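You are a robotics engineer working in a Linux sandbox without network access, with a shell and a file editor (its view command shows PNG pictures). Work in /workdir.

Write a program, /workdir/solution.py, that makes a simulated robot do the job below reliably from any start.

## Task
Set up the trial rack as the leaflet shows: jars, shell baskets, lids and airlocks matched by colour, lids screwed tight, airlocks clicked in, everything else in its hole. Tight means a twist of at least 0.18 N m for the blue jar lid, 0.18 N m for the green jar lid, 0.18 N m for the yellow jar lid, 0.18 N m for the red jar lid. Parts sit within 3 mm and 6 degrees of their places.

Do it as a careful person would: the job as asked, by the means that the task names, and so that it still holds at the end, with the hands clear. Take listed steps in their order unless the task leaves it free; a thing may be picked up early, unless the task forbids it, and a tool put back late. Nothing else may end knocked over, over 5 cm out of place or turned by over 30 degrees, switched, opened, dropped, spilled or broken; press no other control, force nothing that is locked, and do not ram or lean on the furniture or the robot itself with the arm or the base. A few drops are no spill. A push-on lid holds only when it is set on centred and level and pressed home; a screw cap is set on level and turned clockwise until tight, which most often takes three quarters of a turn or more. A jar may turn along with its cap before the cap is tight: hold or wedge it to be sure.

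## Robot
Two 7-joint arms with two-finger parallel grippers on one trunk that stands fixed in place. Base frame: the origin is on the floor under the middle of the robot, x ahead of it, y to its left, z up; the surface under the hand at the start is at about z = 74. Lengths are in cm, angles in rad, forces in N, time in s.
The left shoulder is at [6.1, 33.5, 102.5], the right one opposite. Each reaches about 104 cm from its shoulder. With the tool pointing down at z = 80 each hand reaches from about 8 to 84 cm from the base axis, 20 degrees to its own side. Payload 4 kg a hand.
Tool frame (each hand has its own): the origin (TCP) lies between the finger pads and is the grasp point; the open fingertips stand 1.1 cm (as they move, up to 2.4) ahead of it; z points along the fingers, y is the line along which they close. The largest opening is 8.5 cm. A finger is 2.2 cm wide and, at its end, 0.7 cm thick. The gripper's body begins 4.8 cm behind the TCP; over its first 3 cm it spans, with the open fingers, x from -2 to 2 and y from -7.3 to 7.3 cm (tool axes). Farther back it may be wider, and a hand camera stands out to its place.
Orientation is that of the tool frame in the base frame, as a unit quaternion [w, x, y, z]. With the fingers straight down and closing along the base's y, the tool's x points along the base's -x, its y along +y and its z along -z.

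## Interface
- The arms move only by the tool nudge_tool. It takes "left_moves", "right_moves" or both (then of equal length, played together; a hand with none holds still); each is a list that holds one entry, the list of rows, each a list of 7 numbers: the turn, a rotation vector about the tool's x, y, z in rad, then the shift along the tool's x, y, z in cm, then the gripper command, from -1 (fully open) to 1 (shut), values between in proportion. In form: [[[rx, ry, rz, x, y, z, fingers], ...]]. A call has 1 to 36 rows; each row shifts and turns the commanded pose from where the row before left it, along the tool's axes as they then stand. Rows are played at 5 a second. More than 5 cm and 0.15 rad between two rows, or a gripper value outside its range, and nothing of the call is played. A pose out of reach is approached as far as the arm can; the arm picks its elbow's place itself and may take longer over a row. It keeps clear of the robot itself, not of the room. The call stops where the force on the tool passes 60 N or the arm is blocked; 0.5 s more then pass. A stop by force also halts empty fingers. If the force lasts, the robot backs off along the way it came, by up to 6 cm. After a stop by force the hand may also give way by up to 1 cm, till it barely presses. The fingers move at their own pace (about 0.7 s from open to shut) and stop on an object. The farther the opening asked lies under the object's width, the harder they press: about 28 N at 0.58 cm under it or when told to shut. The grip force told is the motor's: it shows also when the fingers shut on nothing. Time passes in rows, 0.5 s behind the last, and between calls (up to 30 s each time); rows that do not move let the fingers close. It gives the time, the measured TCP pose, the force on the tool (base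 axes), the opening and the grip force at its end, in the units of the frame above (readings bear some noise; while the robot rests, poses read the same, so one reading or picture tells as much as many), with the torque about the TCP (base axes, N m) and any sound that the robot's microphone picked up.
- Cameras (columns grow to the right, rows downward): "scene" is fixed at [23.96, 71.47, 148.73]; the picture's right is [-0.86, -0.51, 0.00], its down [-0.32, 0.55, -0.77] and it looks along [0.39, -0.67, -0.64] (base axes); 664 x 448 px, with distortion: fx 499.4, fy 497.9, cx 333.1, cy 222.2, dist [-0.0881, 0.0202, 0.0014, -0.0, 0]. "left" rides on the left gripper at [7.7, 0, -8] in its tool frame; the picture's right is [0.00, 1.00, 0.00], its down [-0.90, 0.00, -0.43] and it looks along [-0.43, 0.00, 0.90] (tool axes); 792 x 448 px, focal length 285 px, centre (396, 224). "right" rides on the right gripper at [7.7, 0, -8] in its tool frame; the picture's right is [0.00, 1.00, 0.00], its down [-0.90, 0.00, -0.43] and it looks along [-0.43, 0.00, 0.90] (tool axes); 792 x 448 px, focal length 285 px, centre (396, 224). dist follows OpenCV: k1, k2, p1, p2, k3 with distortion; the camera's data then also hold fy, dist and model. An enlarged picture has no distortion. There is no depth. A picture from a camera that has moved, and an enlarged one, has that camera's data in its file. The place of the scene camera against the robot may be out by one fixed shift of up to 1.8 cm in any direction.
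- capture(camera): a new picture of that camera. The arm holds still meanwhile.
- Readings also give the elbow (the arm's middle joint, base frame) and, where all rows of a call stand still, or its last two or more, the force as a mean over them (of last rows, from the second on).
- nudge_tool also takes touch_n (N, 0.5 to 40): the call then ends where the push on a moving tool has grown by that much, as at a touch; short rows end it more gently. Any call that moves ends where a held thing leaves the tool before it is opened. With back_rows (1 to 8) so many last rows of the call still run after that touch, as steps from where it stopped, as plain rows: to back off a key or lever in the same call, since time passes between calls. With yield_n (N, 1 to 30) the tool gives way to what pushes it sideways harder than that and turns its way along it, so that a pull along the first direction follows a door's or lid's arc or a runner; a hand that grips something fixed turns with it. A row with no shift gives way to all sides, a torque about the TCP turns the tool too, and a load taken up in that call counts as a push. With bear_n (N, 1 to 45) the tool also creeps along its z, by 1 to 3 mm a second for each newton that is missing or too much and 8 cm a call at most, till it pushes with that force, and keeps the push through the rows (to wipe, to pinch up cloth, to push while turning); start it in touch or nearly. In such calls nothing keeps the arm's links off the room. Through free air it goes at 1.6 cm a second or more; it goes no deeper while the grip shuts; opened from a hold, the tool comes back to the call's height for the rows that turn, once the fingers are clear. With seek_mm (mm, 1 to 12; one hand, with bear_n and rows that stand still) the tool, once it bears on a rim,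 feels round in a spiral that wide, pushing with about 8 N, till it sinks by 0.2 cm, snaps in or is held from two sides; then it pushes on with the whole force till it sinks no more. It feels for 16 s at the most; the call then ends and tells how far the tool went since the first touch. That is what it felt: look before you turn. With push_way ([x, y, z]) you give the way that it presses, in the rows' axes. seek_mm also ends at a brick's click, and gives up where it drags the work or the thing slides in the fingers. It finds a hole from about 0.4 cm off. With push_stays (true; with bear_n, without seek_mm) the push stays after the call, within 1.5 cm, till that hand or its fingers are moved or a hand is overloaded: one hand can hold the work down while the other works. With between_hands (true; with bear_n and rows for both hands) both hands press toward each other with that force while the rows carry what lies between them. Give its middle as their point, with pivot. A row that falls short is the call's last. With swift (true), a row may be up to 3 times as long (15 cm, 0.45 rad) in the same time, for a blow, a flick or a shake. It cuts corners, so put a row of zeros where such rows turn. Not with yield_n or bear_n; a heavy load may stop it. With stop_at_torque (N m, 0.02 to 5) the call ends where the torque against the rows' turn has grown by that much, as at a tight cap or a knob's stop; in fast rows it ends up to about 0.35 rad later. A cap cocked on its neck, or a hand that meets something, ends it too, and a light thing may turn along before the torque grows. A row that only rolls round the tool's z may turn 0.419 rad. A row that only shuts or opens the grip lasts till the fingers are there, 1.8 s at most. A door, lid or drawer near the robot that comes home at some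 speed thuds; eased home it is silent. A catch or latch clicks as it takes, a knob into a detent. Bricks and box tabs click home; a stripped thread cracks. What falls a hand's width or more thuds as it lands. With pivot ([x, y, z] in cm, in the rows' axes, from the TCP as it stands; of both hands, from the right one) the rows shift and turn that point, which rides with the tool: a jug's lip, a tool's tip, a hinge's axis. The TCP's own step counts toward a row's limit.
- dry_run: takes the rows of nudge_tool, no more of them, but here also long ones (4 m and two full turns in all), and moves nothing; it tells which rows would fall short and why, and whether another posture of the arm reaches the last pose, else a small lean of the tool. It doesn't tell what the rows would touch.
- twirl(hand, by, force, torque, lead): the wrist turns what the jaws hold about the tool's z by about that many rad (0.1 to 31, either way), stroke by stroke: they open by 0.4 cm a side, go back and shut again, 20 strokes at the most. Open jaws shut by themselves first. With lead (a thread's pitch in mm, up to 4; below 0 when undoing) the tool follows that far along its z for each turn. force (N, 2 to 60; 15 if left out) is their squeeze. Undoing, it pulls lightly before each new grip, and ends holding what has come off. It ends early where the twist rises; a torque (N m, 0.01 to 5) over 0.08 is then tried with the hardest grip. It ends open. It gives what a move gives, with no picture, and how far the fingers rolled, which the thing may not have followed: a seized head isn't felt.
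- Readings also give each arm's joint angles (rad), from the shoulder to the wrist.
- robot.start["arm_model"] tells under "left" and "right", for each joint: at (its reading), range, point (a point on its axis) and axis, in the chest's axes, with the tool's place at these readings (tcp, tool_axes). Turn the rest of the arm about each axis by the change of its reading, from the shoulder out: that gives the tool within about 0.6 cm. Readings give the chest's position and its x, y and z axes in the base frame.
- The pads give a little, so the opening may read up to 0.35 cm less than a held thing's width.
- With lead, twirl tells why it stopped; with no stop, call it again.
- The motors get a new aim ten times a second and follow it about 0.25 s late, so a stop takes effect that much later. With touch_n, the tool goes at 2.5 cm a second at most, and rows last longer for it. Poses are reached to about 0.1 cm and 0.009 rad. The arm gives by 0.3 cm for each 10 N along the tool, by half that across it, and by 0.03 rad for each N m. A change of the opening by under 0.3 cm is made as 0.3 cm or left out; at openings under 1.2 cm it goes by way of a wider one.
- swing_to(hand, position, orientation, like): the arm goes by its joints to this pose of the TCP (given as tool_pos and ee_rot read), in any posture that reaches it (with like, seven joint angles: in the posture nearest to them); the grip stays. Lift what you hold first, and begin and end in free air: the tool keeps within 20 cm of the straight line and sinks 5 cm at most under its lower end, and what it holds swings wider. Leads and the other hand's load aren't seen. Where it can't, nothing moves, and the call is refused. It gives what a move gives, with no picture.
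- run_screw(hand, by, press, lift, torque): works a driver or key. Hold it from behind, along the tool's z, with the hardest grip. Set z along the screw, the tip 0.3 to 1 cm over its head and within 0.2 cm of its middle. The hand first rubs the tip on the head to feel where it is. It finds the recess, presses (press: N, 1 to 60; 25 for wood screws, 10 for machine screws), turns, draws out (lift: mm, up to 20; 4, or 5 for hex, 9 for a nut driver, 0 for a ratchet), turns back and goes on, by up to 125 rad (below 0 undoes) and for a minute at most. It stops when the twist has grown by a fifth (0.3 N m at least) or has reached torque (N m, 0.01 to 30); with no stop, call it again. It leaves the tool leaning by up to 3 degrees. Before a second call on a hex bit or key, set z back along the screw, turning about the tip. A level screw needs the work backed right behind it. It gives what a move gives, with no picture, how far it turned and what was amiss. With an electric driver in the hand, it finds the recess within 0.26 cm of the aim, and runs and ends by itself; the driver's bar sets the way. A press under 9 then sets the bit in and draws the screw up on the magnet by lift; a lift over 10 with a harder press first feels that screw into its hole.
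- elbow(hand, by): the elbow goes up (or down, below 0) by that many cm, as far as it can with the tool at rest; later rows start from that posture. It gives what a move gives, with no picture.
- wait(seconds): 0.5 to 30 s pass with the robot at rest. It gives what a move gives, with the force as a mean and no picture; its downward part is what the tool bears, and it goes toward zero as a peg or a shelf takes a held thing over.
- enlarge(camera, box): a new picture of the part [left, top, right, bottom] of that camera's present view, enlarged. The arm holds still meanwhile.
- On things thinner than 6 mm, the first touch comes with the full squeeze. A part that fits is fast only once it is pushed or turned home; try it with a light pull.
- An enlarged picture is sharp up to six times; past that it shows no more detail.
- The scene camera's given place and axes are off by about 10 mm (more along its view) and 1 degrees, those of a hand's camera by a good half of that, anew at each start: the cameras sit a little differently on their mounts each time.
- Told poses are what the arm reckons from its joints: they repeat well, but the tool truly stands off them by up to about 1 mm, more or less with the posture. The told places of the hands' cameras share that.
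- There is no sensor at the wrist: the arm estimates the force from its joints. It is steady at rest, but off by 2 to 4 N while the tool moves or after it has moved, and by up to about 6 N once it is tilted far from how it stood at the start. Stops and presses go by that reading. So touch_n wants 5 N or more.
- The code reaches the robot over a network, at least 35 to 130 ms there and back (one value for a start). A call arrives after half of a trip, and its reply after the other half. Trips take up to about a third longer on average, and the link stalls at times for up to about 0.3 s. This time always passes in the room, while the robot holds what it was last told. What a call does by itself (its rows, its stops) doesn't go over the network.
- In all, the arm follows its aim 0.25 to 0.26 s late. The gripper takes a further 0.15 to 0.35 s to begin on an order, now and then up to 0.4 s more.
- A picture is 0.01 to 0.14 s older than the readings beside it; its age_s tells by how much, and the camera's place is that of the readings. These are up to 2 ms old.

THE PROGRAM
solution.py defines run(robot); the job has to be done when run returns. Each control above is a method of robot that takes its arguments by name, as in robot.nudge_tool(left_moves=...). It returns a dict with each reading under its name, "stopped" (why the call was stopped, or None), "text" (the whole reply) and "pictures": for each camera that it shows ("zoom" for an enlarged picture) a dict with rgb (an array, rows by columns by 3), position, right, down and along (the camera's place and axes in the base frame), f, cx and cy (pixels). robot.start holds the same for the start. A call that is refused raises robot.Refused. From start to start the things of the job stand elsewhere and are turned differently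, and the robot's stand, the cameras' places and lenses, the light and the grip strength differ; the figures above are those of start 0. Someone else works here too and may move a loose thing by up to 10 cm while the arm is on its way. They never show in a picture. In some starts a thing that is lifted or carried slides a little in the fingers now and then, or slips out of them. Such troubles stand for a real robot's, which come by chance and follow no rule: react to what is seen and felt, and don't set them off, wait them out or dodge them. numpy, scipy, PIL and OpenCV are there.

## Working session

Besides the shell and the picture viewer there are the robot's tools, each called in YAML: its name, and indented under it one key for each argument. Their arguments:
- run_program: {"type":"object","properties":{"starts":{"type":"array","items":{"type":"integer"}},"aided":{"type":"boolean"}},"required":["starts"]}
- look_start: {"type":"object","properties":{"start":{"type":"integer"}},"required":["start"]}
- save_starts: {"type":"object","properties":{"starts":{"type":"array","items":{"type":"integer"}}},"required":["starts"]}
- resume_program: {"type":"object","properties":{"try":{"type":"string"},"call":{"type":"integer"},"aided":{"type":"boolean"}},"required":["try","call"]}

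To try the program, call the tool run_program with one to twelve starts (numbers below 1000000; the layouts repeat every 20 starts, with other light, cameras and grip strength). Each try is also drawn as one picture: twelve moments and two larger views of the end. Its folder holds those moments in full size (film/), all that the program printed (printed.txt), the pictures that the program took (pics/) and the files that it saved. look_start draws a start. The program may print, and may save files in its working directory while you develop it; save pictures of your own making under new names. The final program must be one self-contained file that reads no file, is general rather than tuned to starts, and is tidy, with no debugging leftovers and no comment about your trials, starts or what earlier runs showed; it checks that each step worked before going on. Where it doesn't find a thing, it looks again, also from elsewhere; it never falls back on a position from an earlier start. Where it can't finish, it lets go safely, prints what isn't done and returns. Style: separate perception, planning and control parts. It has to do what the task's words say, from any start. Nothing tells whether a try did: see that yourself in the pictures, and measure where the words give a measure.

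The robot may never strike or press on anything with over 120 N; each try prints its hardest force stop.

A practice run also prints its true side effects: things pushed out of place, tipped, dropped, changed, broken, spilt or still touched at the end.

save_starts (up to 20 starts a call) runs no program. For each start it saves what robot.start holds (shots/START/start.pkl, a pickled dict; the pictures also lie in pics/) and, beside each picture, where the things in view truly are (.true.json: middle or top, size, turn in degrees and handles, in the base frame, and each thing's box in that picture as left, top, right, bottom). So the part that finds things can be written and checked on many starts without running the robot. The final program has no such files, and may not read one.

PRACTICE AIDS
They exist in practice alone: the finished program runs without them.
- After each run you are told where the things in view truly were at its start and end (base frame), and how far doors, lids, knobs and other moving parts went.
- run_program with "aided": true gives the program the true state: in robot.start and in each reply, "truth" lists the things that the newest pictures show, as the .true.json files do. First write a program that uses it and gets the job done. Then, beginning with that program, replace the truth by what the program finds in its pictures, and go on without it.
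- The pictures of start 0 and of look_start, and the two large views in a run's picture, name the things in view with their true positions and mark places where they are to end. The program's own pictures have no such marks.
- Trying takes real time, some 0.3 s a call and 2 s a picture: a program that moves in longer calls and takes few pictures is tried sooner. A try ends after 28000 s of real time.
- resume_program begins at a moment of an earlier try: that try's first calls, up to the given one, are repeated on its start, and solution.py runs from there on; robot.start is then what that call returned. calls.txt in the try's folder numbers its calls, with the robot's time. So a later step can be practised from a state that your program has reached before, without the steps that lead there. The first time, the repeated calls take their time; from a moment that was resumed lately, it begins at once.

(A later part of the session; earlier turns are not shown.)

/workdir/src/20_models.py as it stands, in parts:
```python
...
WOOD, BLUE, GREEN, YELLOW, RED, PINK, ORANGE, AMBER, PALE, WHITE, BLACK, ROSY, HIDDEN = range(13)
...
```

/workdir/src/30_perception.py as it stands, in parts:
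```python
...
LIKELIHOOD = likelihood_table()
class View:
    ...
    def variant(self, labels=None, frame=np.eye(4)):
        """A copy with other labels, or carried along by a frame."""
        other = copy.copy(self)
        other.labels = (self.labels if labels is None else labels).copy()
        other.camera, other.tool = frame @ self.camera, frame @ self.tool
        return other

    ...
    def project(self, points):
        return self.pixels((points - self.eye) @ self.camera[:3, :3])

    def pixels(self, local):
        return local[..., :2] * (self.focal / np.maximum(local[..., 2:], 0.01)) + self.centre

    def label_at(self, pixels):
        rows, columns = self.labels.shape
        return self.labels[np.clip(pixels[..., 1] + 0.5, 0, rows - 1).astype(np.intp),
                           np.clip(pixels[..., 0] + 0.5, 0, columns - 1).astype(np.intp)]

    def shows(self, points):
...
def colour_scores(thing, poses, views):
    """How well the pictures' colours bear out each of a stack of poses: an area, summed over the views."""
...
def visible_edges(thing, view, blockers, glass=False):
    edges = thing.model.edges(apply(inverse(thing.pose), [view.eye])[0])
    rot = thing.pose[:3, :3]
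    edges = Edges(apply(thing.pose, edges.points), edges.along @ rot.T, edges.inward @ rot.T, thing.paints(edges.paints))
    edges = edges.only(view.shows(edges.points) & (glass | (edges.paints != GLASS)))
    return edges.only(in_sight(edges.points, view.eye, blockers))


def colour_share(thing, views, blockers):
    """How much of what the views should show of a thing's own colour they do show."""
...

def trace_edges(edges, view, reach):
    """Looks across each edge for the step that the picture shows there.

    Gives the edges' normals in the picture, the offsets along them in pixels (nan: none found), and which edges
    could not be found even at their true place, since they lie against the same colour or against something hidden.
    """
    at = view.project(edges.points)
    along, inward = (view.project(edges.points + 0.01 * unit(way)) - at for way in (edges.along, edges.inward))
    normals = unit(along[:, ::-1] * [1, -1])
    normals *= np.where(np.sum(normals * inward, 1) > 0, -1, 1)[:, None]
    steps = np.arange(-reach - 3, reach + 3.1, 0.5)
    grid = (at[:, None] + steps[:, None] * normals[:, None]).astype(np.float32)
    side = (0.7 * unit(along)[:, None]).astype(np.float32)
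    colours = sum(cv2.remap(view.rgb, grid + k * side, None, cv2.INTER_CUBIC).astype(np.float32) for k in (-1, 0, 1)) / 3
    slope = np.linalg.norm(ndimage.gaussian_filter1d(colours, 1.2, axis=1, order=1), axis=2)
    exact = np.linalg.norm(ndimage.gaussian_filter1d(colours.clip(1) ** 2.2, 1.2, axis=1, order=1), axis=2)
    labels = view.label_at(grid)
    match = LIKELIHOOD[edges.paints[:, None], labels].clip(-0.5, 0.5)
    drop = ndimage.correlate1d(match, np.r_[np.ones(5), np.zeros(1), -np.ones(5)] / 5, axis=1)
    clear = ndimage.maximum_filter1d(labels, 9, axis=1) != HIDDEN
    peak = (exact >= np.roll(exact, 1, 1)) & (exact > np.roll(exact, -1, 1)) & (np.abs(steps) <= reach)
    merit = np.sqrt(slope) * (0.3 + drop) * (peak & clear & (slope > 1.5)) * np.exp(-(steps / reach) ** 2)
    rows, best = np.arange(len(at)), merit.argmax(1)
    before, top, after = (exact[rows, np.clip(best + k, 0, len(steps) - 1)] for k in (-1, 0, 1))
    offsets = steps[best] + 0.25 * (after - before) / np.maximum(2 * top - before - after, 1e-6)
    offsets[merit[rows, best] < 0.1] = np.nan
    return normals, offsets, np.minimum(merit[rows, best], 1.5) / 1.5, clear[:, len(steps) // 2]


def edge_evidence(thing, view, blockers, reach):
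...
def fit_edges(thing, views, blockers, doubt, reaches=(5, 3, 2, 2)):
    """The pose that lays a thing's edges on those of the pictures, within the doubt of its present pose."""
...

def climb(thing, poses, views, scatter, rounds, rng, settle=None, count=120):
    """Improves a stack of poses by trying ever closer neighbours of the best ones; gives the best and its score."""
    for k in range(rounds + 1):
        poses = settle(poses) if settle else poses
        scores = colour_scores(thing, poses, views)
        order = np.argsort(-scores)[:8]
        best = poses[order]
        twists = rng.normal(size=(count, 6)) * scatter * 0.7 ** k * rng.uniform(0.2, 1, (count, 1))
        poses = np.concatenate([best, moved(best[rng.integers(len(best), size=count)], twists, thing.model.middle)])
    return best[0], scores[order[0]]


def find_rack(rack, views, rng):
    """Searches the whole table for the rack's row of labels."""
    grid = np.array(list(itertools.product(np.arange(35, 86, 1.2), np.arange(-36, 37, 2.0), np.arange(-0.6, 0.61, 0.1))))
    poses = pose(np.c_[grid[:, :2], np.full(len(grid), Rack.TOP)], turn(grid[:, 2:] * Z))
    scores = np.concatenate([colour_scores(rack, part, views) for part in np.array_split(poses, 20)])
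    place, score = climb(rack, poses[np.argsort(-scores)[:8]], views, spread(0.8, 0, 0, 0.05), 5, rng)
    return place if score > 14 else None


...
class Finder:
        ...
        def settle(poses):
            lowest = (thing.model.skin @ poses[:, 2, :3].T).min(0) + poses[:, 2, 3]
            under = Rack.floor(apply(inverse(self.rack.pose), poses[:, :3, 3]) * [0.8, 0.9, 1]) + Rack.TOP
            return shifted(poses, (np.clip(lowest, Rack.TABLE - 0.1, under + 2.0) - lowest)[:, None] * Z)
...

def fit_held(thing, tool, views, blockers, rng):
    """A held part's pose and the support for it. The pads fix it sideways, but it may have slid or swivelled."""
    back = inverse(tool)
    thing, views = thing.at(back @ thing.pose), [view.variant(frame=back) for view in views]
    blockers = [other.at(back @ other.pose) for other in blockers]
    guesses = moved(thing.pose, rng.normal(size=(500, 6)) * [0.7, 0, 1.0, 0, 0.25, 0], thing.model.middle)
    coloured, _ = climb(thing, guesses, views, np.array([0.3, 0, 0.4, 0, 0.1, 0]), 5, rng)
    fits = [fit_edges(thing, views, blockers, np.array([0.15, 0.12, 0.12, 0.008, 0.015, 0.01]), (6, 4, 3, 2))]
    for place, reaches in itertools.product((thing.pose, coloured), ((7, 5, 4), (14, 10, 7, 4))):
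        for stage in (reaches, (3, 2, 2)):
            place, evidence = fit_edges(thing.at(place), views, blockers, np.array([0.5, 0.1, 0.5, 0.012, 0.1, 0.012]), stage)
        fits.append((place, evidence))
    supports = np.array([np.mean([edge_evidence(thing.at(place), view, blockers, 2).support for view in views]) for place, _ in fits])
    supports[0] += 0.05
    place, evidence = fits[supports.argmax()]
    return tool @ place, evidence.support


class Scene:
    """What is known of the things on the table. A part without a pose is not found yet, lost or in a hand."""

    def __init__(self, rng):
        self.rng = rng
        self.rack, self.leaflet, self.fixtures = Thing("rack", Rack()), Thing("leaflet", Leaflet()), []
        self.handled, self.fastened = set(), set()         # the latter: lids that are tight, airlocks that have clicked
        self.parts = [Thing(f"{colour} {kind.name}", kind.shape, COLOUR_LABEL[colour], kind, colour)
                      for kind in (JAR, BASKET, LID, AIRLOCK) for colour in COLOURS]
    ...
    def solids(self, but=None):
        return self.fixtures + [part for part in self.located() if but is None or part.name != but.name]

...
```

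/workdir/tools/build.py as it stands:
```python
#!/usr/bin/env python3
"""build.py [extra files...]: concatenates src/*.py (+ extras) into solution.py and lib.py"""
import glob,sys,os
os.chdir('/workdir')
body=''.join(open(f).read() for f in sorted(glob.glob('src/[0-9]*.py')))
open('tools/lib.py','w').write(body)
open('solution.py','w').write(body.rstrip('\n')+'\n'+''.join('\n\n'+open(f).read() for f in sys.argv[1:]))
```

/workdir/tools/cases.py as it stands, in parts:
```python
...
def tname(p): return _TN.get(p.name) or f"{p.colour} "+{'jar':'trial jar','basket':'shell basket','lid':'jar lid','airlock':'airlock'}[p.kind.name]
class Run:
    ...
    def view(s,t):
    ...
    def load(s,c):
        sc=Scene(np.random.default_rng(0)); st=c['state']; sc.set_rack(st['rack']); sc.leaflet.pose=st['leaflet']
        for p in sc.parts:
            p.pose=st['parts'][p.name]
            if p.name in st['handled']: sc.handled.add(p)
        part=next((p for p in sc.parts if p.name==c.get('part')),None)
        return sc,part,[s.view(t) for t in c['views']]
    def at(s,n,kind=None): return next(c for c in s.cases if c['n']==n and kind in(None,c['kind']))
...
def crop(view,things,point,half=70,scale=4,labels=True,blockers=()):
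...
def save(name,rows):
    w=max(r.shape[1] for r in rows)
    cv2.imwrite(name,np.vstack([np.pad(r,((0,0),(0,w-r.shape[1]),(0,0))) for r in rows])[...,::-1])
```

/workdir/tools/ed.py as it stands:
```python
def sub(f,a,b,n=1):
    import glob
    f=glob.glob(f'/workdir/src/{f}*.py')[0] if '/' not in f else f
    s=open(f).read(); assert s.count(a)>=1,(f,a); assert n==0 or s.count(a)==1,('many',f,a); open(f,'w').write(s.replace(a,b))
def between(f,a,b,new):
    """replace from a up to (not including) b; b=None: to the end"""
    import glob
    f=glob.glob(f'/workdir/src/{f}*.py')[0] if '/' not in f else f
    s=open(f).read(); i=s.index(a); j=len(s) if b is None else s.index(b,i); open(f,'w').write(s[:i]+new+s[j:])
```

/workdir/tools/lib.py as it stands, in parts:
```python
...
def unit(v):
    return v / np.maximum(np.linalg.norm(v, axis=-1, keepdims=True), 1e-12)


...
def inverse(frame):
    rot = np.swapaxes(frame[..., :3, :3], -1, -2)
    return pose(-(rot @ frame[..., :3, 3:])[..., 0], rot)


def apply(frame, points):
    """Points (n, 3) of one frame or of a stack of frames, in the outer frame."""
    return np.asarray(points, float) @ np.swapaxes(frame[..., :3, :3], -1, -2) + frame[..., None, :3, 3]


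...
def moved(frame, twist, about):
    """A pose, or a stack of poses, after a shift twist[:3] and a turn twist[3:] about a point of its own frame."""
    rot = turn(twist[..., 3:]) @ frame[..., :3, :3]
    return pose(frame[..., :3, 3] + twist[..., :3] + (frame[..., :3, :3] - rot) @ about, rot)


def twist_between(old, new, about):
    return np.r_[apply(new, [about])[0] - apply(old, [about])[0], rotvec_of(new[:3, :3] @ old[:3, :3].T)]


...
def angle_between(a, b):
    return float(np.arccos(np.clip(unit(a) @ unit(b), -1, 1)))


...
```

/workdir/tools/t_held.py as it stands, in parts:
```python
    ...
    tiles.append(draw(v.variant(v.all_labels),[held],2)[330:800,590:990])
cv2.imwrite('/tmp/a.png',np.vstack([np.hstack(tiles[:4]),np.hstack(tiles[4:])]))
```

```bash
cd /workdir; cat > /tmp/c1.py <<'EOF'
from cases import *
def cands(thing, tool, views, blockers, rng):
    back = inverse(tool)
    thing, views = thing.at(back @ thing.pose), [view.variant(frame=back) for view in views]
    blockers = [other.at(back @ other.pose) for other in blockers]
    guesses = moved(thing.pose, rng.normal(size=(500, 6)) * [0.7, 0, 1.0, 0, 0.25, 0], thing.model.middle)
    coloured, _ = climb(thing, guesses, views, np.array([0.3, 0, 0.4, 0, 0.1, 0]), 5, rng)
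    fits = [fit_edges(thing, views, blockers, np.array([0.15, 0.12, 0.12, 0.008, 0.015, 0.01]), (6, 4, 3, 2))]
    for place, reaches in itertools.product((thing.pose, coloured), ((7, 5, 4), (14, 10, 7, 4))):
        for stage in (reaches, (3, 2, 2)):
            place, evidence = fit_edges(thing.at(place), views, blockers, np.array([0.5, 0.1, 0.5, 0.012, 0.1, 0.012]), stage)
        fits.append((place, evidence))
    for place,_ in fits:
        ev=[edge_evidence(thing.at(place), view, blockers, 2) for view in views]
        print('  ',twist_between(thing.pose,place,thing.model.middle)*[1,1,1,57,57,57],[(int(e.fitting),int(e.expected)) for e in ev],'col',[round(colour_scores(thing,place[None],[v])[0],1) for v in views],'share',[round(colour_share(thing.at(place),[v],blockers),2) for v in views],thing.at(tool@place).middle)
    return [tool@p for p,_ in fits]
rows=[]
for d,ns in (('013_start1',(361,366)),('013_start12',(488,497,500)),('013_start16',(490,))):
    R=Run(d)
    for n in ns:
        c=R.at(n,'held'); sc,part,V=R.load(c); V[0]=V[0].variant(V[0].all_labels); t=c['truth'].get(tname(part))
        print(d,n,part.name,t and (t['centre'],t['tilt']))
        P=cands(part.at(c['pose']),c['tool'],V,sc.solids(),sc.rng)
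        if n in(361,488,500,490): rows.append(np.hstack([crop(v,[part.at(c['pose'])],part.at(c['pose']).middle,half=110,scale=2,labels=False) for v in V]))
save('/tmp/a.png',rows)
EOF
tools/py /tmp/c1.py
```

```text
013_start1 361 yellow jar ([61.8, -4.3, 84.2], 0)
   [ 0.05 -0.09 -0.15 -0.09  0.73 -0.2 ] [(0, 0), (25, 30)] col [np.float64(-0.6), np.float64(3.7)] share [np.float64(1.0), np.float64(0.83)] [61.88 -4.13 84.16]
   [ 0.11  0.02 -0.28 -0.25  0.73 -0.39] [(0, 0), (29, 29)] col [np.float64(-0.7), np.float64(3.6)] share [np.float64(1.0), np.float64(0.88)] [61.82 -4.24 84.29]
   [ 0.11  0.03 -0.29 -0.15  0.64 -0.49] [(0, 0), (29, 29)] col [np.float64(-0.9), np.float64(3.8)] share [np.float64(1.0), np.float64(0.94)] [61.81 -4.25 84.3 ]
   [-0.05  0.01 -0.32  1.19 39.17  0.63] [(36, 43), (14, 37)] col [np.float64(5.4), np.float64(-0.7)] share [np.float64(0.81), np.float64(0.48)] [61.69 -4.24 84.19]
   [-0.04 -0.07 -0.25  2.8  40.38  2.06] [(35, 43), (22, 48)] col [np.float64(5.8), np.float64(-0.6)] share [np.float64(0.81), np.float64(0.52)] [61.74 -4.15 84.16]
013_start1 366 yellow jar ([61.8, -4.4, 84.1], 1)
   [ 0.07  0.03 -0.04 -0.05 -0.17 -0.14] [(0, 0), (29, 30)] col [np.float64(-1.1), np.float64(2.7)] share [np.float64(1.0), np.float64(0.86)] [61.9  -4.23 84.  ]
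   [ 0.09  0.08 -0.09 -0.23 -0.33 -0.28] [(0, 0), (28, 30)] col [np.float64(-1.1), np.float64(2.9)] share [np.float64(1.0), np.float64(0.93)] [61.87 -4.28 84.04]
   [ 0.09  0.08 -0.09 -0.22 -0.32 -0.27] [(0, 0), (28, 30)] col [np.float64(-1.2), np.float64(2.9)] share [np.float64(1.0), np.float64(0.93)] [61.87 -4.28 84.05]
   [-0.21 -0.09 -0.25  0.49 33.75 -1.43] [(26, 40), (14, 28)] col [np.float64(4.9), np.float64(-0.5)] share [np.float64(0.83), np.float64(0.48)] [61.55 -4.11 83.92]
   [ 0.08  0.1  -0.51  0.36 35.88 -0.7 ] [(30, 42), (17, 30)] col [np.float64(5.5), np.float64(-0.6)] share [np.float64(0.81), np.float64(0.48)] [61.55 -4.31 84.31]
013_start12 488 marker ([49.3, -2.4, 82.6], 4)
   [ 0.1  -0.02 -0.12  0.71 -0.5  -0.63] [(67, 82), (12, 20)] col [np.float64(2.2), np.float64(0.2)] share [np.float64(0.82), np.float64(1.0)] [49.35 -2.37 82.29]
   [ 0.16 -0.05 -0.15  0.98 -1.02 -1.42] [(59, 82), (14, 22)] col [np.float64(2.2), np.float64(0.3)] share [np.float64(0.82), np.float64(1.0)] [49.29 -2.39 82.31]
   [ 0.34  0.02 -0.42  0.41 -1.53 -2.4 ] [(53, 78), (20, 25)] col [np.float64(2.2), np.float64(0.4)] share [np.float64(0.82), np.float64(1.0)] [49.06 -2.33 82.54]
   [-0.2  -0.1   0.03 -0.77 10.12 -0.41] [(74, 91), (15, 26)] col [np.float64(3.6), np.float64(0.4)] share [np.float64(1.0), np.float64(1.0)] [49.67 -2.45 82.18]
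   [-0.06 -0.09 -0.15 -0.29  6.22 -1.72] [(63, 87), (17, 24)] col [np.float64(3.5), np.float64(0.4)] share [np.float64(1.0), np.float64(1.0)] [49.51 -2.44 82.34]
013_start12 497 marker ([49.1, -2.4, 82.6], 4)
   [ 0.04  0.02 -0.01  0.39  2.1  -0.06] [(61, 84), (13, 19)] col [np.float64(3.9), np.float64(0.2)] share [np.float64(0.91), np.float64(1.0)] [49.32 -2.39 82.22]
   [ 0.08  0.01 -0.    1.3   2.14 -0.72] [(54, 84), (14, 23)] col [np.float64(3.7), np.float64(0.2)] share [np.float64(0.91), np.float64(1.0)] [49.28 -2.41 82.2 ]
   [ 0.24 -0.05 -0.05  1.12  1.3  -1.09] [(49, 81), (14, 25)] col [np.float64(3.5), np.float64(0.3)] share [np.float64(0.91), np.float64(1.0)] [49.12 -2.45 82.22]
   [-0.34 -0.1   0.35 -0.7  17.72  0.34] [(63, 96), (29, 40)] col [np.float64(4.1), np.float64(0.2)] share [np.float64(1.0), np.float64(0.67)] [49.76 -2.54 81.93]
   [-0.37 -0.08  0.33 -1.29 15.14 -0.89] [(56, 95), (21, 38)] col [np.float64(4.0), np.float64(0.3)] share [np.float64(1.0), np.float64(0.67)] [49.78 -2.52 81.96]
013_start12 500 marker ([49.3, -2.5, 83.3], 3)
   [ 0.02  0.02  0.01  0.64  0.72 -0.18] [(63, 84), (10, 20)] col [np.float64(3.6), np.float64(0.2)] share [np.float64(0.82), np.float64(1.0)] [49.53 -2.49 82.96]
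   [ 0.13 -0.06 -0.    1.68  0.22 -1.41] [(56, 84), (6, 22)] col [np.float64(3.0), np.float64(0.2)] share [np.float64(0.64), np.float64(1.0)] [49.41 -2.57 82.95]
   [ 0.2  -0.05 -0.06  1.41  0.48 -1.26] [(61, 84), (16, 24)] col [np.float64(2.8), np.float64(0.3)] share [np.float64(0.64), np.float64(1.0)] [49.33 -2.56 83.  ]
   [-0.08 -0.08  0.1   0.31 14.21  0.59] [(70, 95), (20, 31)] col [np.float64(3.9), np.float64(0.3)] share [np.float64(1.0), np.float64(1.0)] [49.64 -2.6  82.89]
   [-0.07 -0.04 -0.08  0.51  8.46  0.03] [(70, 91), (17, 25)] col [np.float64(3.8), np.float64(0.3)] share [np.float64(0.91), np.float64(1.0)] [49.59 -2.56 83.06]
013_start16 490 green airlock ([52.1, -5.7, 91.3], 0)
   [ 0.01  0.01  0.12  0.   -0.93  0.  ] [(53, 61), (5, 24)] col [np.float64(5.0), np.float64(1.5)] share [np.float64(0.86), np.float64(0.67)] [52.14 -5.5  91.26]
   [ 0.06 -0.    0.13  0.45 -0.7   0.  ] [(48, 61), (11, 25)] col [np.float64(5.2), np.float64(1.5)] share [np.float64(0.88), np.float64(0.69)] [52.15 -5.55 91.25]
   [ 0.07  0.    0.12  0.62 -0.49  0.  ] [(50, 61), (11, 25)] col [np.float64(5.5), np.float64(1.5)] share [np.float64(0.89), np.float64(0.69)] [52.15 -5.56 91.26]
   [ 0.06  0.09  0.28  0.02  3.26 -0.  ] [(30, 66), (14, 26)] col [np.float64(6.0), np.float64(0.7)] share [np.float64(0.96), np.float64(0.5)] [52.06 -5.56 91.1 ]
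   [0.15 0.03 0.11 0.79 1.02 0.06] [(45, 64), (14, 24)] col [np.float64(5.1), np.float64(2.0)] share [np.float64(0.82), np.float64(0.92)] [52.12 -5.64 91.27]
```

View /tmp/a.png

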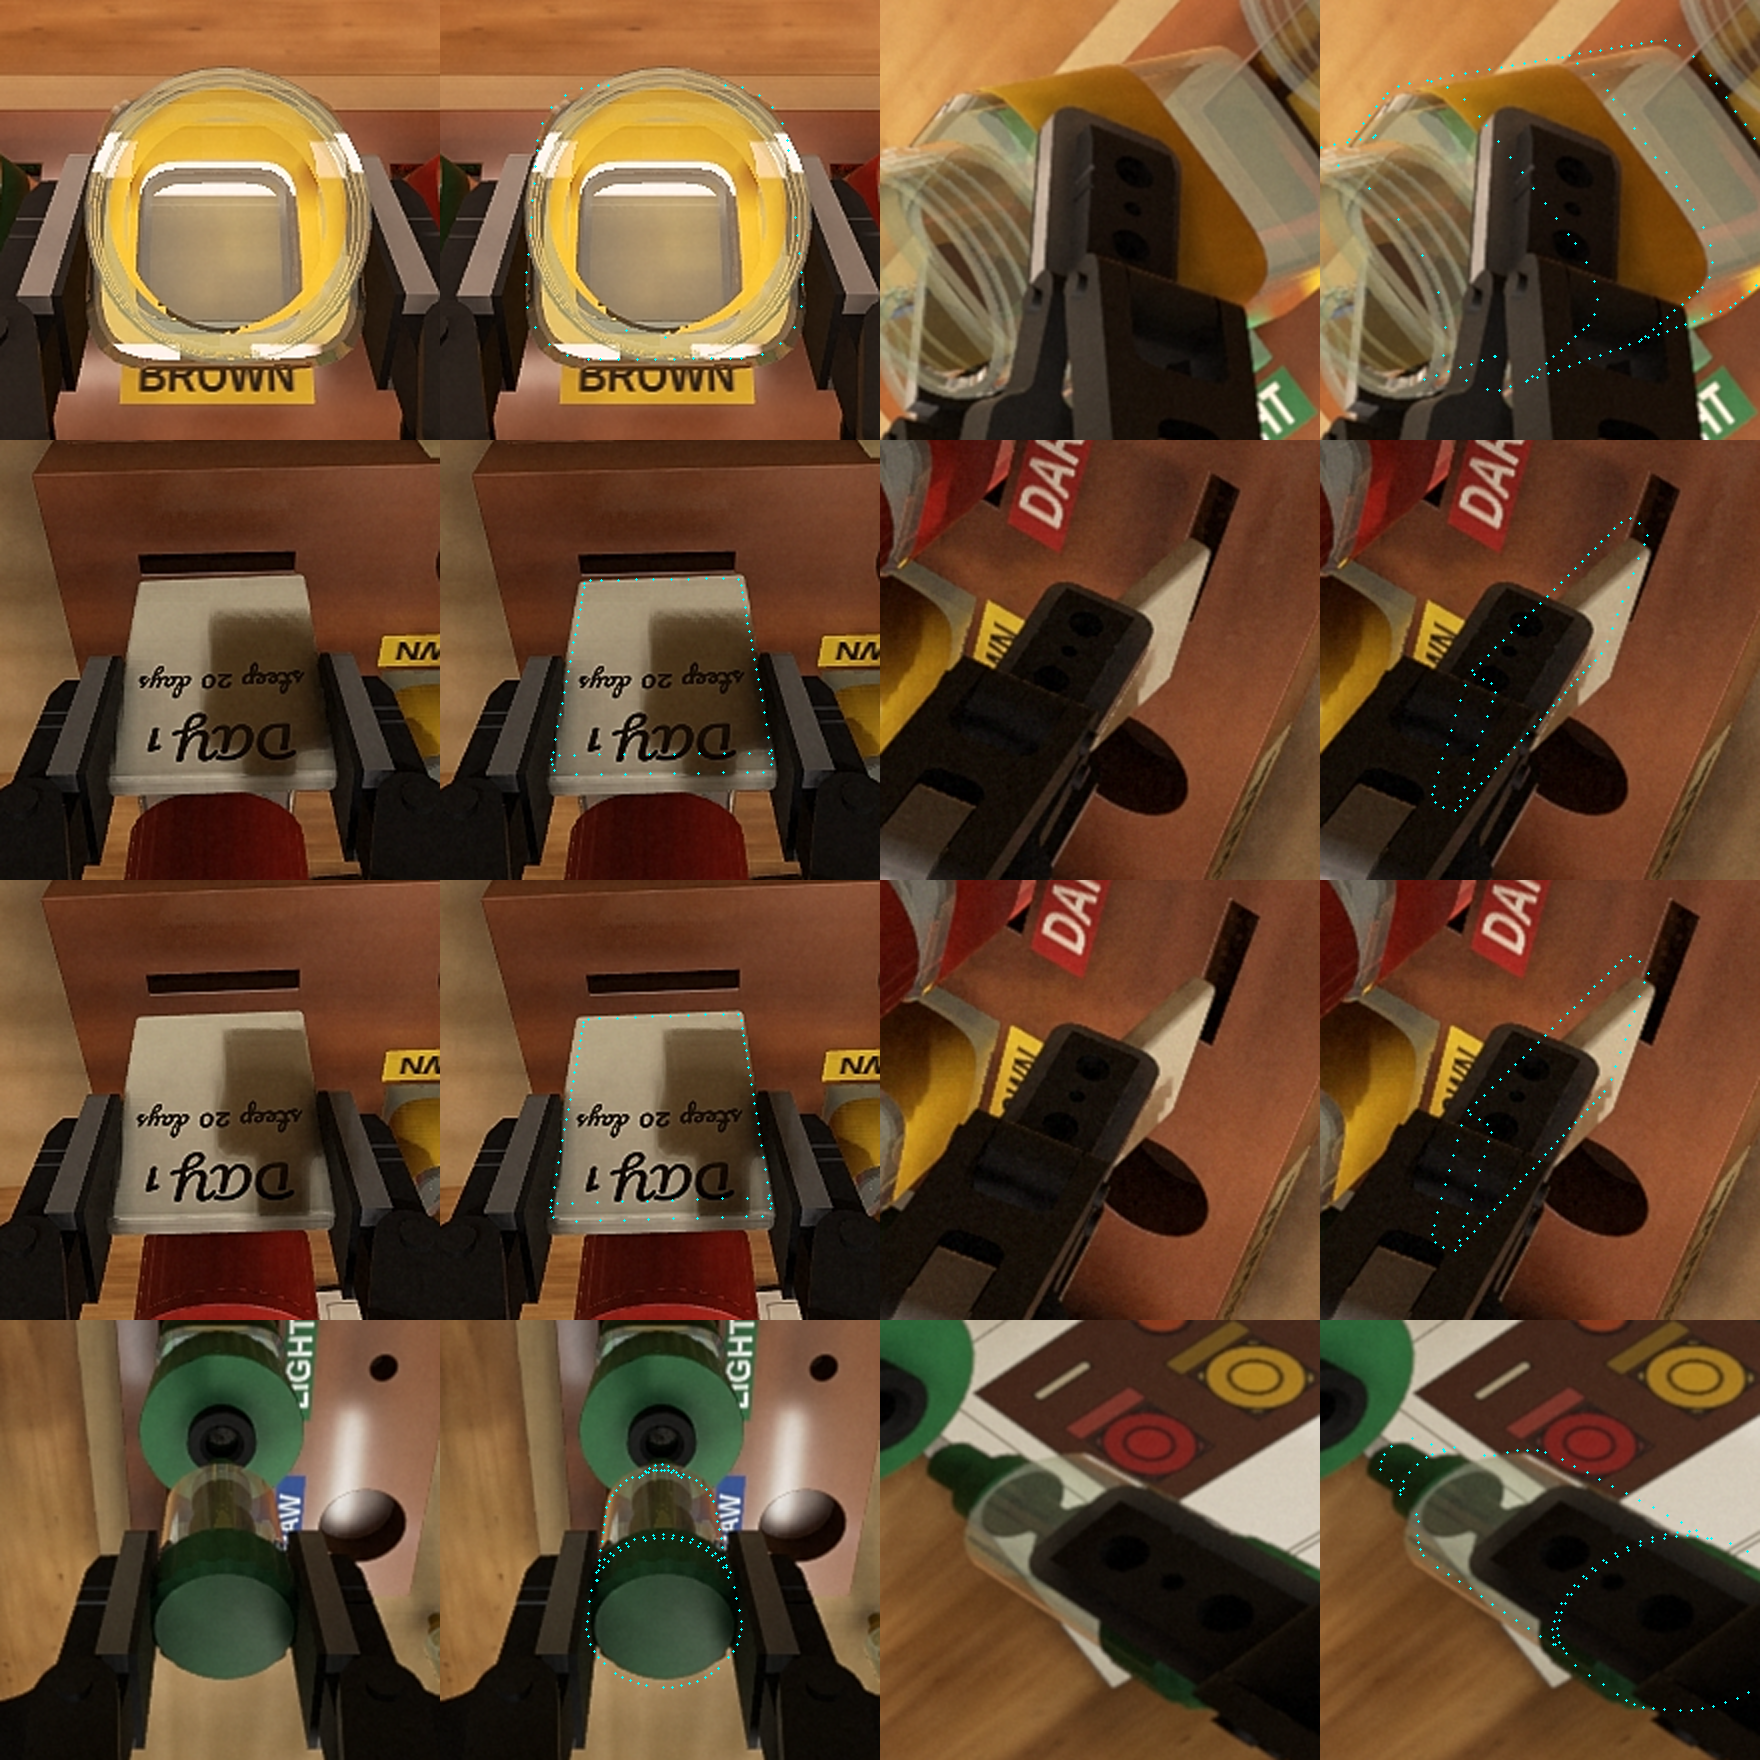

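```bash
cd /workdir; cat tools/ed.py; cat > /tmp/e.py <<'EOF'
from ed import *
sub('30','''    def label_at(self, pixels):
        rows, columns = self.labels.shape
        return self.labels[np.clip(pixels[..., 1] + 0.5, 0, rows - 1).astype(np.intp),
                           np.clip(pixels[..., 0] + 0.5, 0, columns - 1).astype(np.intp)]
''','''    def index(self, pixels):
        return tuple(np.clip(pixels[..., 1 - k] + 0.5, 0, size - 1).astype(np.intp) for k, size in enumerate(self.labels.shape))

    def label_at(self, pixels):
        return self.labels[self.index(pixels)]
''')
sub('30','''def trace_edges(edges, view, reach):''','''def picture_normals(edges, view):
    """The ways across the edges in a picture, away from their painted side."""
    along, inward = (view.project(edges.points + 0.01 * unit(way)) - view.project(edges.points) for way in (edges.along, edges.inward))
    normals = unit(along[:, ::-1] * [1, -1])
    return normals * np.where(np.sum(normals * inward, 1) > 0, -1, 1)[:, None]


def outline_scorer(thing, views, blockers):
    """A function that tells how well the steps in the pictures bear out each of a stack of poses near the thing's own."""
    outlines = [(view, visible_edges(thing, view, blockers)) for view in views]

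    def scores(poses):
        total = np.zeros(len(poses))
        for view, edges in outlines:
            at, across = view.project(apply(poses @ inverse(thing.pose), edges.points)), 2 * picture_normals(edges, view)
            inner, outer = view.index(at - across), view.index(at + across)
            step = np.linalg.norm(view.rgb[inner].astype(np.float32) - view.rgb[outer], axis=-1)
            match = [LIKELIHOOD[edges.paints, view.labels[side]].clip(-0.5, 0.5) for side in (inner, outer)]
            merit = (np.sqrt(step / 12) * (0.3 + match[0] - match[1])).clip(0, 1)
            hidden = (view.labels[inner] == HIDDEN) | (view.labels[outer] == HIDDEN)
            total += np.where(hidden, 0.3, merit).sum(1) / (len(edges.points) + 8)
        return total
    return scores


def trace_edges(edges, view, reach):''')
sub('30','''    at = view.project(edges.points)
    along, inward = (view.project(edges.points + 0.01 * unit(way)) - at for way in (edges.along, edges.inward))
    normals = unit(along[:, ::-1] * [1, -1])
    normals *= np.where(np.sum(normals * inward, 1) > 0, -1, 1)[:, None]
''','''    at, normals = view.project(edges.points), picture_normals(edges, view)
''')
sub('30','side = (0.7 * unit(along)[:, None]).astype(np.float32)','side = (0.7 * normals[:, None, ::-1] * [1, -1]).astype(np.float32)')
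between('30','def climb(','def find_rack(','''def climb(scorer, poses, about, scatter, rounds, rng, settle=None, count=120):
    """Improves a stack of poses by trying ever closer neighbours of the best ones; gives the best and its score."""
    for k in range(rounds + 1):
        poses = settle(poses) if settle else poses
        scores = scorer(poses)
        order = np.argsort(-scores)[:8]
        best = poses[order]
        twists = rng.normal(size=(count, 6)) * scatter * 0.7 ** k * rng.uniform(0.2, 1, (count, 1))
        poses = np.concatenate([best, moved(best[rng.integers(len(best), size=count)], twists, about)])
    return best[0], scores[order[0]]


def climb_colours(thing, poses, views, *manner):
    return climb(lambda tries: colour_scores(thing, tries, views), poses, thing.model.middle, *manner)


''')
import re
s=open('/workdir/src/30_perception.py').read()
s=re.sub(r'climb\((rack|leaflet|thing),',r'climb_colours(\1,',s)
open('/workdir/src/30_perception.py','w').write(s)
between('30','def fit_held(','class Scene:','''def fit_held(thing, tool, views, blockers, rng):
    """A held part's pose and the support for it. The pads fix it sideways, but it may have slid or swivelled."""
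    back, about, slip = inverse(tool), thing.model.middle, np.array([1, 0, 1, 0, 0.25, 0])
    thing, views = thing.at(back @ thing.pose), [view.variant(frame=back) for view in views]
    blockers = [other.at(back @ other.pose) for other in blockers]
    coloured, _ = climb_colours(thing, moved(thing.pose, rng.normal(size=(500, 6)) * 0.9 * slip, about), views, 0.4 * slip, 5, rng)
    guesses = [thing.pose, coloured]
    for guess in (thing.pose, coloured):
        tries = moved(guess, rng.normal(size=(4000, 6)) * (0.4 * slip + [0, 0.04, 0, 0, 0, 0]), about)
        guesses.append(climb(outline_scorer(thing.at(guess), views, blockers), tries, about, 0.15 * slip + [0, 0.05, 0, 0, 0, 0], 3, rng, None, 400)[0])

    def merit(place):
        seen = [edge_evidence(thing.at(place), view, blockers, 2) for view in views]
        slid = np.linalg.norm(twist_between(thing.pose, place, about) / np.maximum(slip, 0.25))
        return np.mean([np.log((each.fitting + 5) / (each.expected + 8)) for each in seen]) - 0.08 * slid

    doubt = np.array([0.15, 0.1, 0.15, 0.008, 0.025, 0.01])
    fits = [fit_edges(thing.at(guess), views, blockers, doubt, reaches)
            for guess, reaches in zip(guesses, [(6, 4, 3, 2)] * 2 + [(3, 2, 2)] * 2)]
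    place, evidence = max(fits, key=lambda fit: merit(fit[0]))
    return tool @ place, evidence.support


''')
EOF
tools/py /tmp/e.py; python3 tools/build.py; cat > tools/b_slip.py <<'EOF'
"""fit_held with a falsified prior: does it come back to the truth / to the unfalsified fit?"""
from cases import *
from collections import defaultdict
import time
rng=np.random.default_rng(1); bad=defaultdict(int); tot=defaultdict(int); t0=time.time(); E=defaultdict(list)
for d in sys.argv[1:]:
    R=Run(d)
    for c in R.cases:
        if c['kind']!='held' or len(c['views'])<2: continue
        sc,part,V=R.load(c); t=c['truth'].get(tname(part)); V[0]=V[0].variant(V[0].all_labels); tool=c['tool']
        pl,sup=fit_held(part.at(c['pose']),tool,V,sc.solids(),sc.rng); th=part.at(pl)
        if t and t['tilt']<170:
            e=np.r_[th.middle-t['centre'],np.degrees(angle_between(pl[:3,2],Z))-t['tilt'],sup]; E[part.kind.name].append(e)
            if np.abs(e[:2]).max()>0.14 or abs(e[3])>1.6 or sup<0.65: print('TRUTH',d,c['n'],part.name,e)
        tw=rng.uniform(-1,1,6)*[0.6,0,0.8,0,0.17,0]
        prior=tool@moved(inverse(tool)@pl,tw,part.model.middle)
        p2,s2=fit_held(part.at(prior),tool,V,sc.solids(),sc.rng)
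        e=twist_between(pl,p2,0*X); tot[part.kind.name]+=1
        if np.linalg.norm(e[:2])>0.12 or angle_between(pl[:3,2],p2[:3,2])>0.035:
            bad[part.kind.name]+=1; print('  SLIP',d,c['n'],part.name,tw,'->',e*[1,1,1,57,57,57],'%.2f %.2f'%(sup,s2))
print({k:(bad[k],tot[k]) for k in tot},time.time()-t0)
for k,e in E.items(): e=np.array(e); print(k,len(e),'mean',e.mean(0),'std',e.std(0))
EOF
(tools/py tools/b_slip.py 013_start1 013_start3 013_start7 > /tmp/o1 &  tools/py tools/b_slip.py 013_start12 013_start13 013_start16 > /tmp/o2; wait); cat /tmp/o1 /tmp/o2
```

```text
def sub(f,a,b,n=1):
    import glob
    f=glob.glob(f'/workdir/src/{f}*.py')[0] if '/' not in f else f
    s=open(f).read(); assert s.count(a)>=1,(f,a); assert n==0 or s.count(a)==1,('many',f,a); open(f,'w').write(s.replace(a,b))
def between(f,a,b,new):
    """replace from a up to (not including) b; b=None: to the end"""
    import glob
    f=glob.glob(f'/workdir/src/{f}*.py')[0] if '/' not in f else f
    s=open(f).read(); i=s.index(a); j=len(s) if b is None else s.index(b,i); open(f,'w').write(s[:i]+new+s[j:])
  SLIP 013_start1 361 yellow jar [-0.2   0.   -0.31 -0.   -0.12 -0.  ] -> [-0.07 -0.14  0.11 -0.1   0.29  0.03] 0.85 0.85
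TRUTH 013_start1 366 yellow jar [ 0.09  0.17 -0.1  -0.64  0.85]
TRUTH 013_start1 403 yellow basket [-0.    0.01  0.02 -0.18  0.62]
  SLIP 013_start3 482 yellow airlock [ 0.3  -0.   -0.47  0.   -0.16 -0.  ] -> [ 0.01  0.34  0.04  2.95 -0.23  0.03] 0.70 0.71
TRUTH 013_start7 48 green jar [ 0.07 -0.15  0.1  -0.67  0.95]
{'jar': (1, 11), 'basket': (0, 10), 'lid': (0, 10), 'airlock': (1, 9), 'funnel': (0, 3), 'bottle': (0, 3), 'marker': (0, 8), 'cup': (0, 3)} 98.7022213935852
jar 11 mean [0.03 0.03 0.02 0.03 0.91] std [0.04 0.08 0.05 0.49 0.04]
basket 10 mean [0.01 0.01 0.01 0.01 0.78] std [0.04 0.05 0.03 0.38 0.09]
lid 4 mean [ 0.03 -0.01 -0.04 -0.18  0.79] std [0.06 0.03 0.04 0.67 0.04]
airlock 4 mean [ 0.01  0.01  0.04 -0.1   0.76] std [0.05 0.04 0.04 0.57 0.02]
funnel 3 mean [-0.    0.05 -0.03 -0.04  0.84] std [0.04 0.03 0.03 0.51 0.03]
bottle 3 mean [-0.02  0.05  0.02  0.4   0.81] std [0.01 0.02 0.02 0.19 0.01]
marker 8 mean [0.03 0.01 0.04 0.18 0.88] std [0.03 0.03 0.05 0.34 0.04]
cup 3 mean [-0.04 -0.    0.03  0.18  0.8 ] std [0.04 0.04 0.04 0.09 0.01]
TRUTH 013_start12 457 bottle [-0.17  0.04  0.1   0.67  0.81]
TRUTH 013_start13 123 green jar [0.16 0.02 0.07 0.31 0.94]
TRUTH 013_start13 362 green basket [ 0.14 -0.05  0.03  0.37  0.85]
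  SLIP 013_start13 520 red airlock [-0.54 -0.   -0.49  0.   -0.02  0.  ] -> [ 0.01 -0.16 -0.   -1.76 -0.43 -0.  ] 0.70 0.68
TRUTH 013_start13 692 marker [ 0.17 -0.05  0.03 -0.27  0.88]
TRUTH 013_start13 695 marker [ 0.16 -0.02  0.03  0.17  0.86]
TRUTH 013_start16 605 cup [ 0.11  0.15 -0.16  0.85  0.73]
{'jar': (0, 12), 'basket': (0, 10), 'lid': (0, 11), 'airlock': (1, 10), 'funnel': (0, 3), 'bottle': (0, 3), 'marker': (0, 13), 'cup': (0, 3)} 109.62829685211182
jar 11 mean [0.02 0.03 0.04 0.11 0.92] std [0.09 0.04 0.04 0.32 0.03]
basket 10 mean [0.02 0.03 0.04 0.13 0.87] std [0.08 0.05 0.03 0.5  0.02]
lid 4 mean [ 0.04  0.05 -0.02  0.14  0.76] std [0.06 0.04 0.04 0.49 0.04]
airlock 4 mean [-0.02  0.02  0.04  0.04  0.78] std [0.07 0.05 0.03 0.5  0.06]
funnel 3 mean [ 0.    0.07 -0.02 -0.17  0.86] std [0.1  0.01 0.03 0.25 0.03]
bottle 3 mean [-0.02  0.02  0.03  0.04  0.75] std [0.11 0.02 0.05 0.53 0.05]
marker 13 mean [0.02 0.02 0.05 0.02 0.86] std [0.1  0.06 0.03 0.39 0.04]
cup 3 mean [ 0.02  0.06 -0.02  0.69  0.81] std [0.09 0.07 0.1  0.39 0.06]
```

```bash
cd /workdir; grep -n "" runs/013_start3/dev.txt | sed -n '/\[45[0-9] /,/\[50[0-9] /p' | cut -c1-250 | head -50; cat > /tmp/c1.py <<'EOF'
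from cases import *
rows=[]
for d,ns in (('013_start3',(482,)),('013_start13',(520,)),('013_start16',(490,)),('013_start12',(500,))):
    R=Run(d)
    for n in ns:
        c=R.at(n,'held'); sc,part,V=R.load(c); V[0]=V[0].variant(V[0].all_labels); t=c['truth'].get(tname(part))
        pl,sup=fit_held(part.at(c['pose']),c['tool'],V,sc.solids(),sc.rng)
        print(d,n,part.name,t and (t['centre'],t['tilt']),part.at(pl).middle,pl[:3,2],twist_between(inverse(c['tool'])@c['pose'],inverse(c['tool'])@pl,part.model.middle)*[1,1,1,57,57,57])
        rows.append(np.hstack([crop(v,[part.at(pl)],part.at(pl).middle,half=110,scale=2,labels=False) for v in V]))
save('/tmp/a.png',rows)
EOF
tools/py /tmp/c1.py
```

```text
142:[452 1086s]   anchor right [ 0.03 -0.09  0.05 -0.03  0.02  0.03]
143:[452 1086s]   refit 1 sup 0.94 n112 share 0.98 [ 0.04  0.01 -0.05 -0.58 -1.39  0.01] red lid [ 62.04 -12.74  84.42] tilt1.6 yaw-45 over -0.66
144:[452 1086s] SCREWED red lid True True
145:[455 1095s] MOVE 0.1s ('green airlock [70.03 39.37 77.13] tilt0.0 yaw45 truth[70.1 39.3 77.1] tilt0 yaw85.0', 'left', 'cost 0.0 tilt 0', 5.4, 4.6, 'seat')
146:[457 1099s]   refit 1 sup 0.93 n52 share 0.88 [-0.01 -0.03 -0.    0.03  0.01 -0.  ] green airlock [70.03 39.34 77.13] tilt0.0 yaw45 truth[70.1 39.3 77.1] tilt0 yaw85.0 over inf
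147:[460 1106s]   took 2.96
148:[464 1114s]   anchor left [ 0.07  0.04  0.07 -0.03  0.01  0.04]
149:[464 1114s]   anchor right [ 0.06 -0.02 -0.08  0.05 -0.06  0.02]
150:[464 1114s]   held 2 sup 0.79 in tool [-0.    0.02  0.02 -0.19  0.16  0.  ] green airlock [61.93  4.36 91.43] tilt0.3 yaw45 truth[61.9  4.3 91.4] tilt0 yaw85.0
151:[466 1119s]   call nudge_tool left {'touch_n': 6.0} [62.03, 4.21, 91.76] F [0.1, -1.6, 1.7] T [0.16, -0.04, 0.0] o 2.96 ['touch']
152:[466 1119s]   touch gap 0.14
153:[467 1121s]   call nudge_tool left {'bear_n': 25} [62.13, 4.15, 91.55] F [-2.6, 1.0, 23.9] T [-0.11, 0.34, -0.06] o 2.96 ['heard: snap']
154:[467 1121s]   bear 25 {} gap -0.07
155:[471 1124s]   anchor left [ 0.06  0.04  0.06 -0.05  0.03  0.08]
156:[471 1124s]   anchor right [ 0.05 -0.05 -0.08  0.05 -0.05  0.02]
157:[471 1124s]   refit 2 sup 0.92 n69 share 0.88 [ 0.02  0.05 -0.01  0.59 -0.41  0.  ] green airlock [62.02  4.35 88.42] tilt0.7 yaw45 truth[62.   4.3 88.4] tilt0 yaw85.0 over -0.01
158:[473 1133s] MOVE 0.2s ('yellow airlock [54.96 22.8  77.91] tilt11.8 yaw60', 'left', 'cost 0.1 tilt 0', 5.4, 4.6, 'seat')
159:[475 1139s]   refit 1 sup 0.86 n45 share 1.00 [-0.07 -0.09  0.02 -0.32  1.08 -0.56] yellow airlock [54.89 22.71 77.93] tilt11.0 yaw60 over inf
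160:[478 1145s]   took 3.12
161:[482 1153s]   anchor left [ 0.05  0.05  0.1   0.05  0.04 -0.02]
162:[482 1153s]   anchor right [ 0.04 -0.05 -0.05 -0.03  0.01 -0.02]
163:[482 1153s]   held 2 sup 0.84 in tool [ 0.09  0.01  0.02 -0.03 -1.34 -0.  ] yellow airlock [62.07 -4.17 91.52] tilt1.4 yaw60
164:[484 1157s]   call nudge_tool left {'touch_n': 6.0} [61.9, -4.37, 92.68] F [-0.9, 0.3, 1.7] T [-0.1, -0.09, 0.16] o 2.96 ['touch']
165:[484 1157s]   touch gap 1.08
166:[485 1159s]   call nudge_tool left {'bear_n': 25} [61.82, -4.64, 92.48] F [-3.9, 1.0, 22.9] T [0.06, 0.48, 0.22] o 2.96 []
167:[485 1159s]   bear 25 {} gap 0.88
168:[486 1160s]   call nudge_tool left {'bear_n': 32} [61.68, -4.94, 91.32] F [-6.2, -0.8, 24.3] T [0.02, 0.5, 0.31] o 2.89 []
169:[486 1160s]   bear 32 {} gap -0.28
170:[490 1163s]   anchor left [ 0.06  0.04  0.08  0.08  0.04 -0.02]
171:[490 1163s]   anchor right [ 0.02 -0.05 -0.06 -0.02  0.   -0.02]
172:[490 1163s]   refit 2 sup 0.46 n65 share 0.29 [-0.03 -0.02  0.06 -0.12 -0.16  0.  ] yellow airlock None over inf
173:[490 1163s] MISHAP the yellow airlock did not stay where it was put
174:[519 1219s] update 3s 12 missing ['yellow airlock'] found []
175:[547 1276s] update 5s 24 missing ['yellow airlock'] found []
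176:[547 1276s] MOVE 1.4s ('red airlock [ 58.36 -47.44  75.33] tilt88.6 yaw-75', 'right', 'cost 4.4 tilt 90', 5.2, 4.6, 'seat')
177:[549 1288s]   refit 1 sup 0.92 n73 share 0.96 [-0.01  0.32 -0.01 -0.45 -0.01  0.08] red airlock [ 58.34 -47.12  75.32] tilt88.1 yaw-75 over inf
178:[552 1296s]   took 3.0
179:[556 1308s]   anchor right [0.05 0.02 0.04 0.01 0.01 0.02]
180:[556 1308s]   anchor left [ 0.06 -0.04 -0.05 -0.03 -0.02 -0.01]
181:[556 1308s]   held 2 sup 0.80 in tool [ 0.2   0.04 -0.22 -0.02  0.29 -1.45] red airlock [ 61.98 -12.8   91.71] tilt1.5 yaw75
182:[558 1313s]   call nudge_tool right {'touch_n': 6.0} [62.04, -14.2, 90.32] F [-0.7, -1.1, 1.1] T [0.07, -0.26, -0.05] o 3.0 ['heard: thud', 'touch']
183:[558 1313s]   touch gap 0.02
184:[559 1315s]   call nudge_tool right {'bear_n': 25} [62.1, -14.14, 90.1] F [-2.1, -2.6, 24.0] T [0.18, -0.32, -0.03] o 2.96 ['heard: snap']
185:[559 1315s]   bear 25 {} gap -0.20
186:[563 1318s]   anchor right [ 0.06  0.03 -0.06  0.06  0.02  0.01]
187:[563 1318s]   anchor left [ 0.06 -0.03 -0.04 -0.03 -0.01 -0.01]
188:[563 1318s]   refit 2 sup 0.88 n85 share 0.96 [-0.   -0.04 -0.12 -0.33  1.65 -0.01] red airlock [ 62.02 -12.76  88.31] tilt1.7 yaw75 over -0.12
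189:[567 1331s] MISHAP the yellow airlock is not to be seen
190:[598 1382s] update 3s 12 missing ['yellow airlock'] found []
191:[626 1439s] update 4s 24 missing ['yellow airlock'] found []
013_start3 482 yellow airlock None [62.09 -4.14 91.54] [-0.    0.03  1.  ] [ 0.12  0.01  0.   -0.04 -1.57 -0.  ]
013_start13 520 red airlock None [57.3 -8.  91.3] [0. 0. 1.] [-0.19  0.01 -0.2   0.02  0.06  0.13]
013_start16 490 green airlock ([52.1, -5.7, 91.3], 0) [52.12 -5.65 91.3 ] [0.   0.01 1.  ] [ 0.16  0.03  0.07 -0.12  0.63  0.  ]
013_start12 500 marker ([49.3, -2.5, 83.3], 3) [49.26 -2.5  83.37] [0.05 0.   1.  ] [ 0.19  0.   -0.44  0.09  2.48 -0.34]
```

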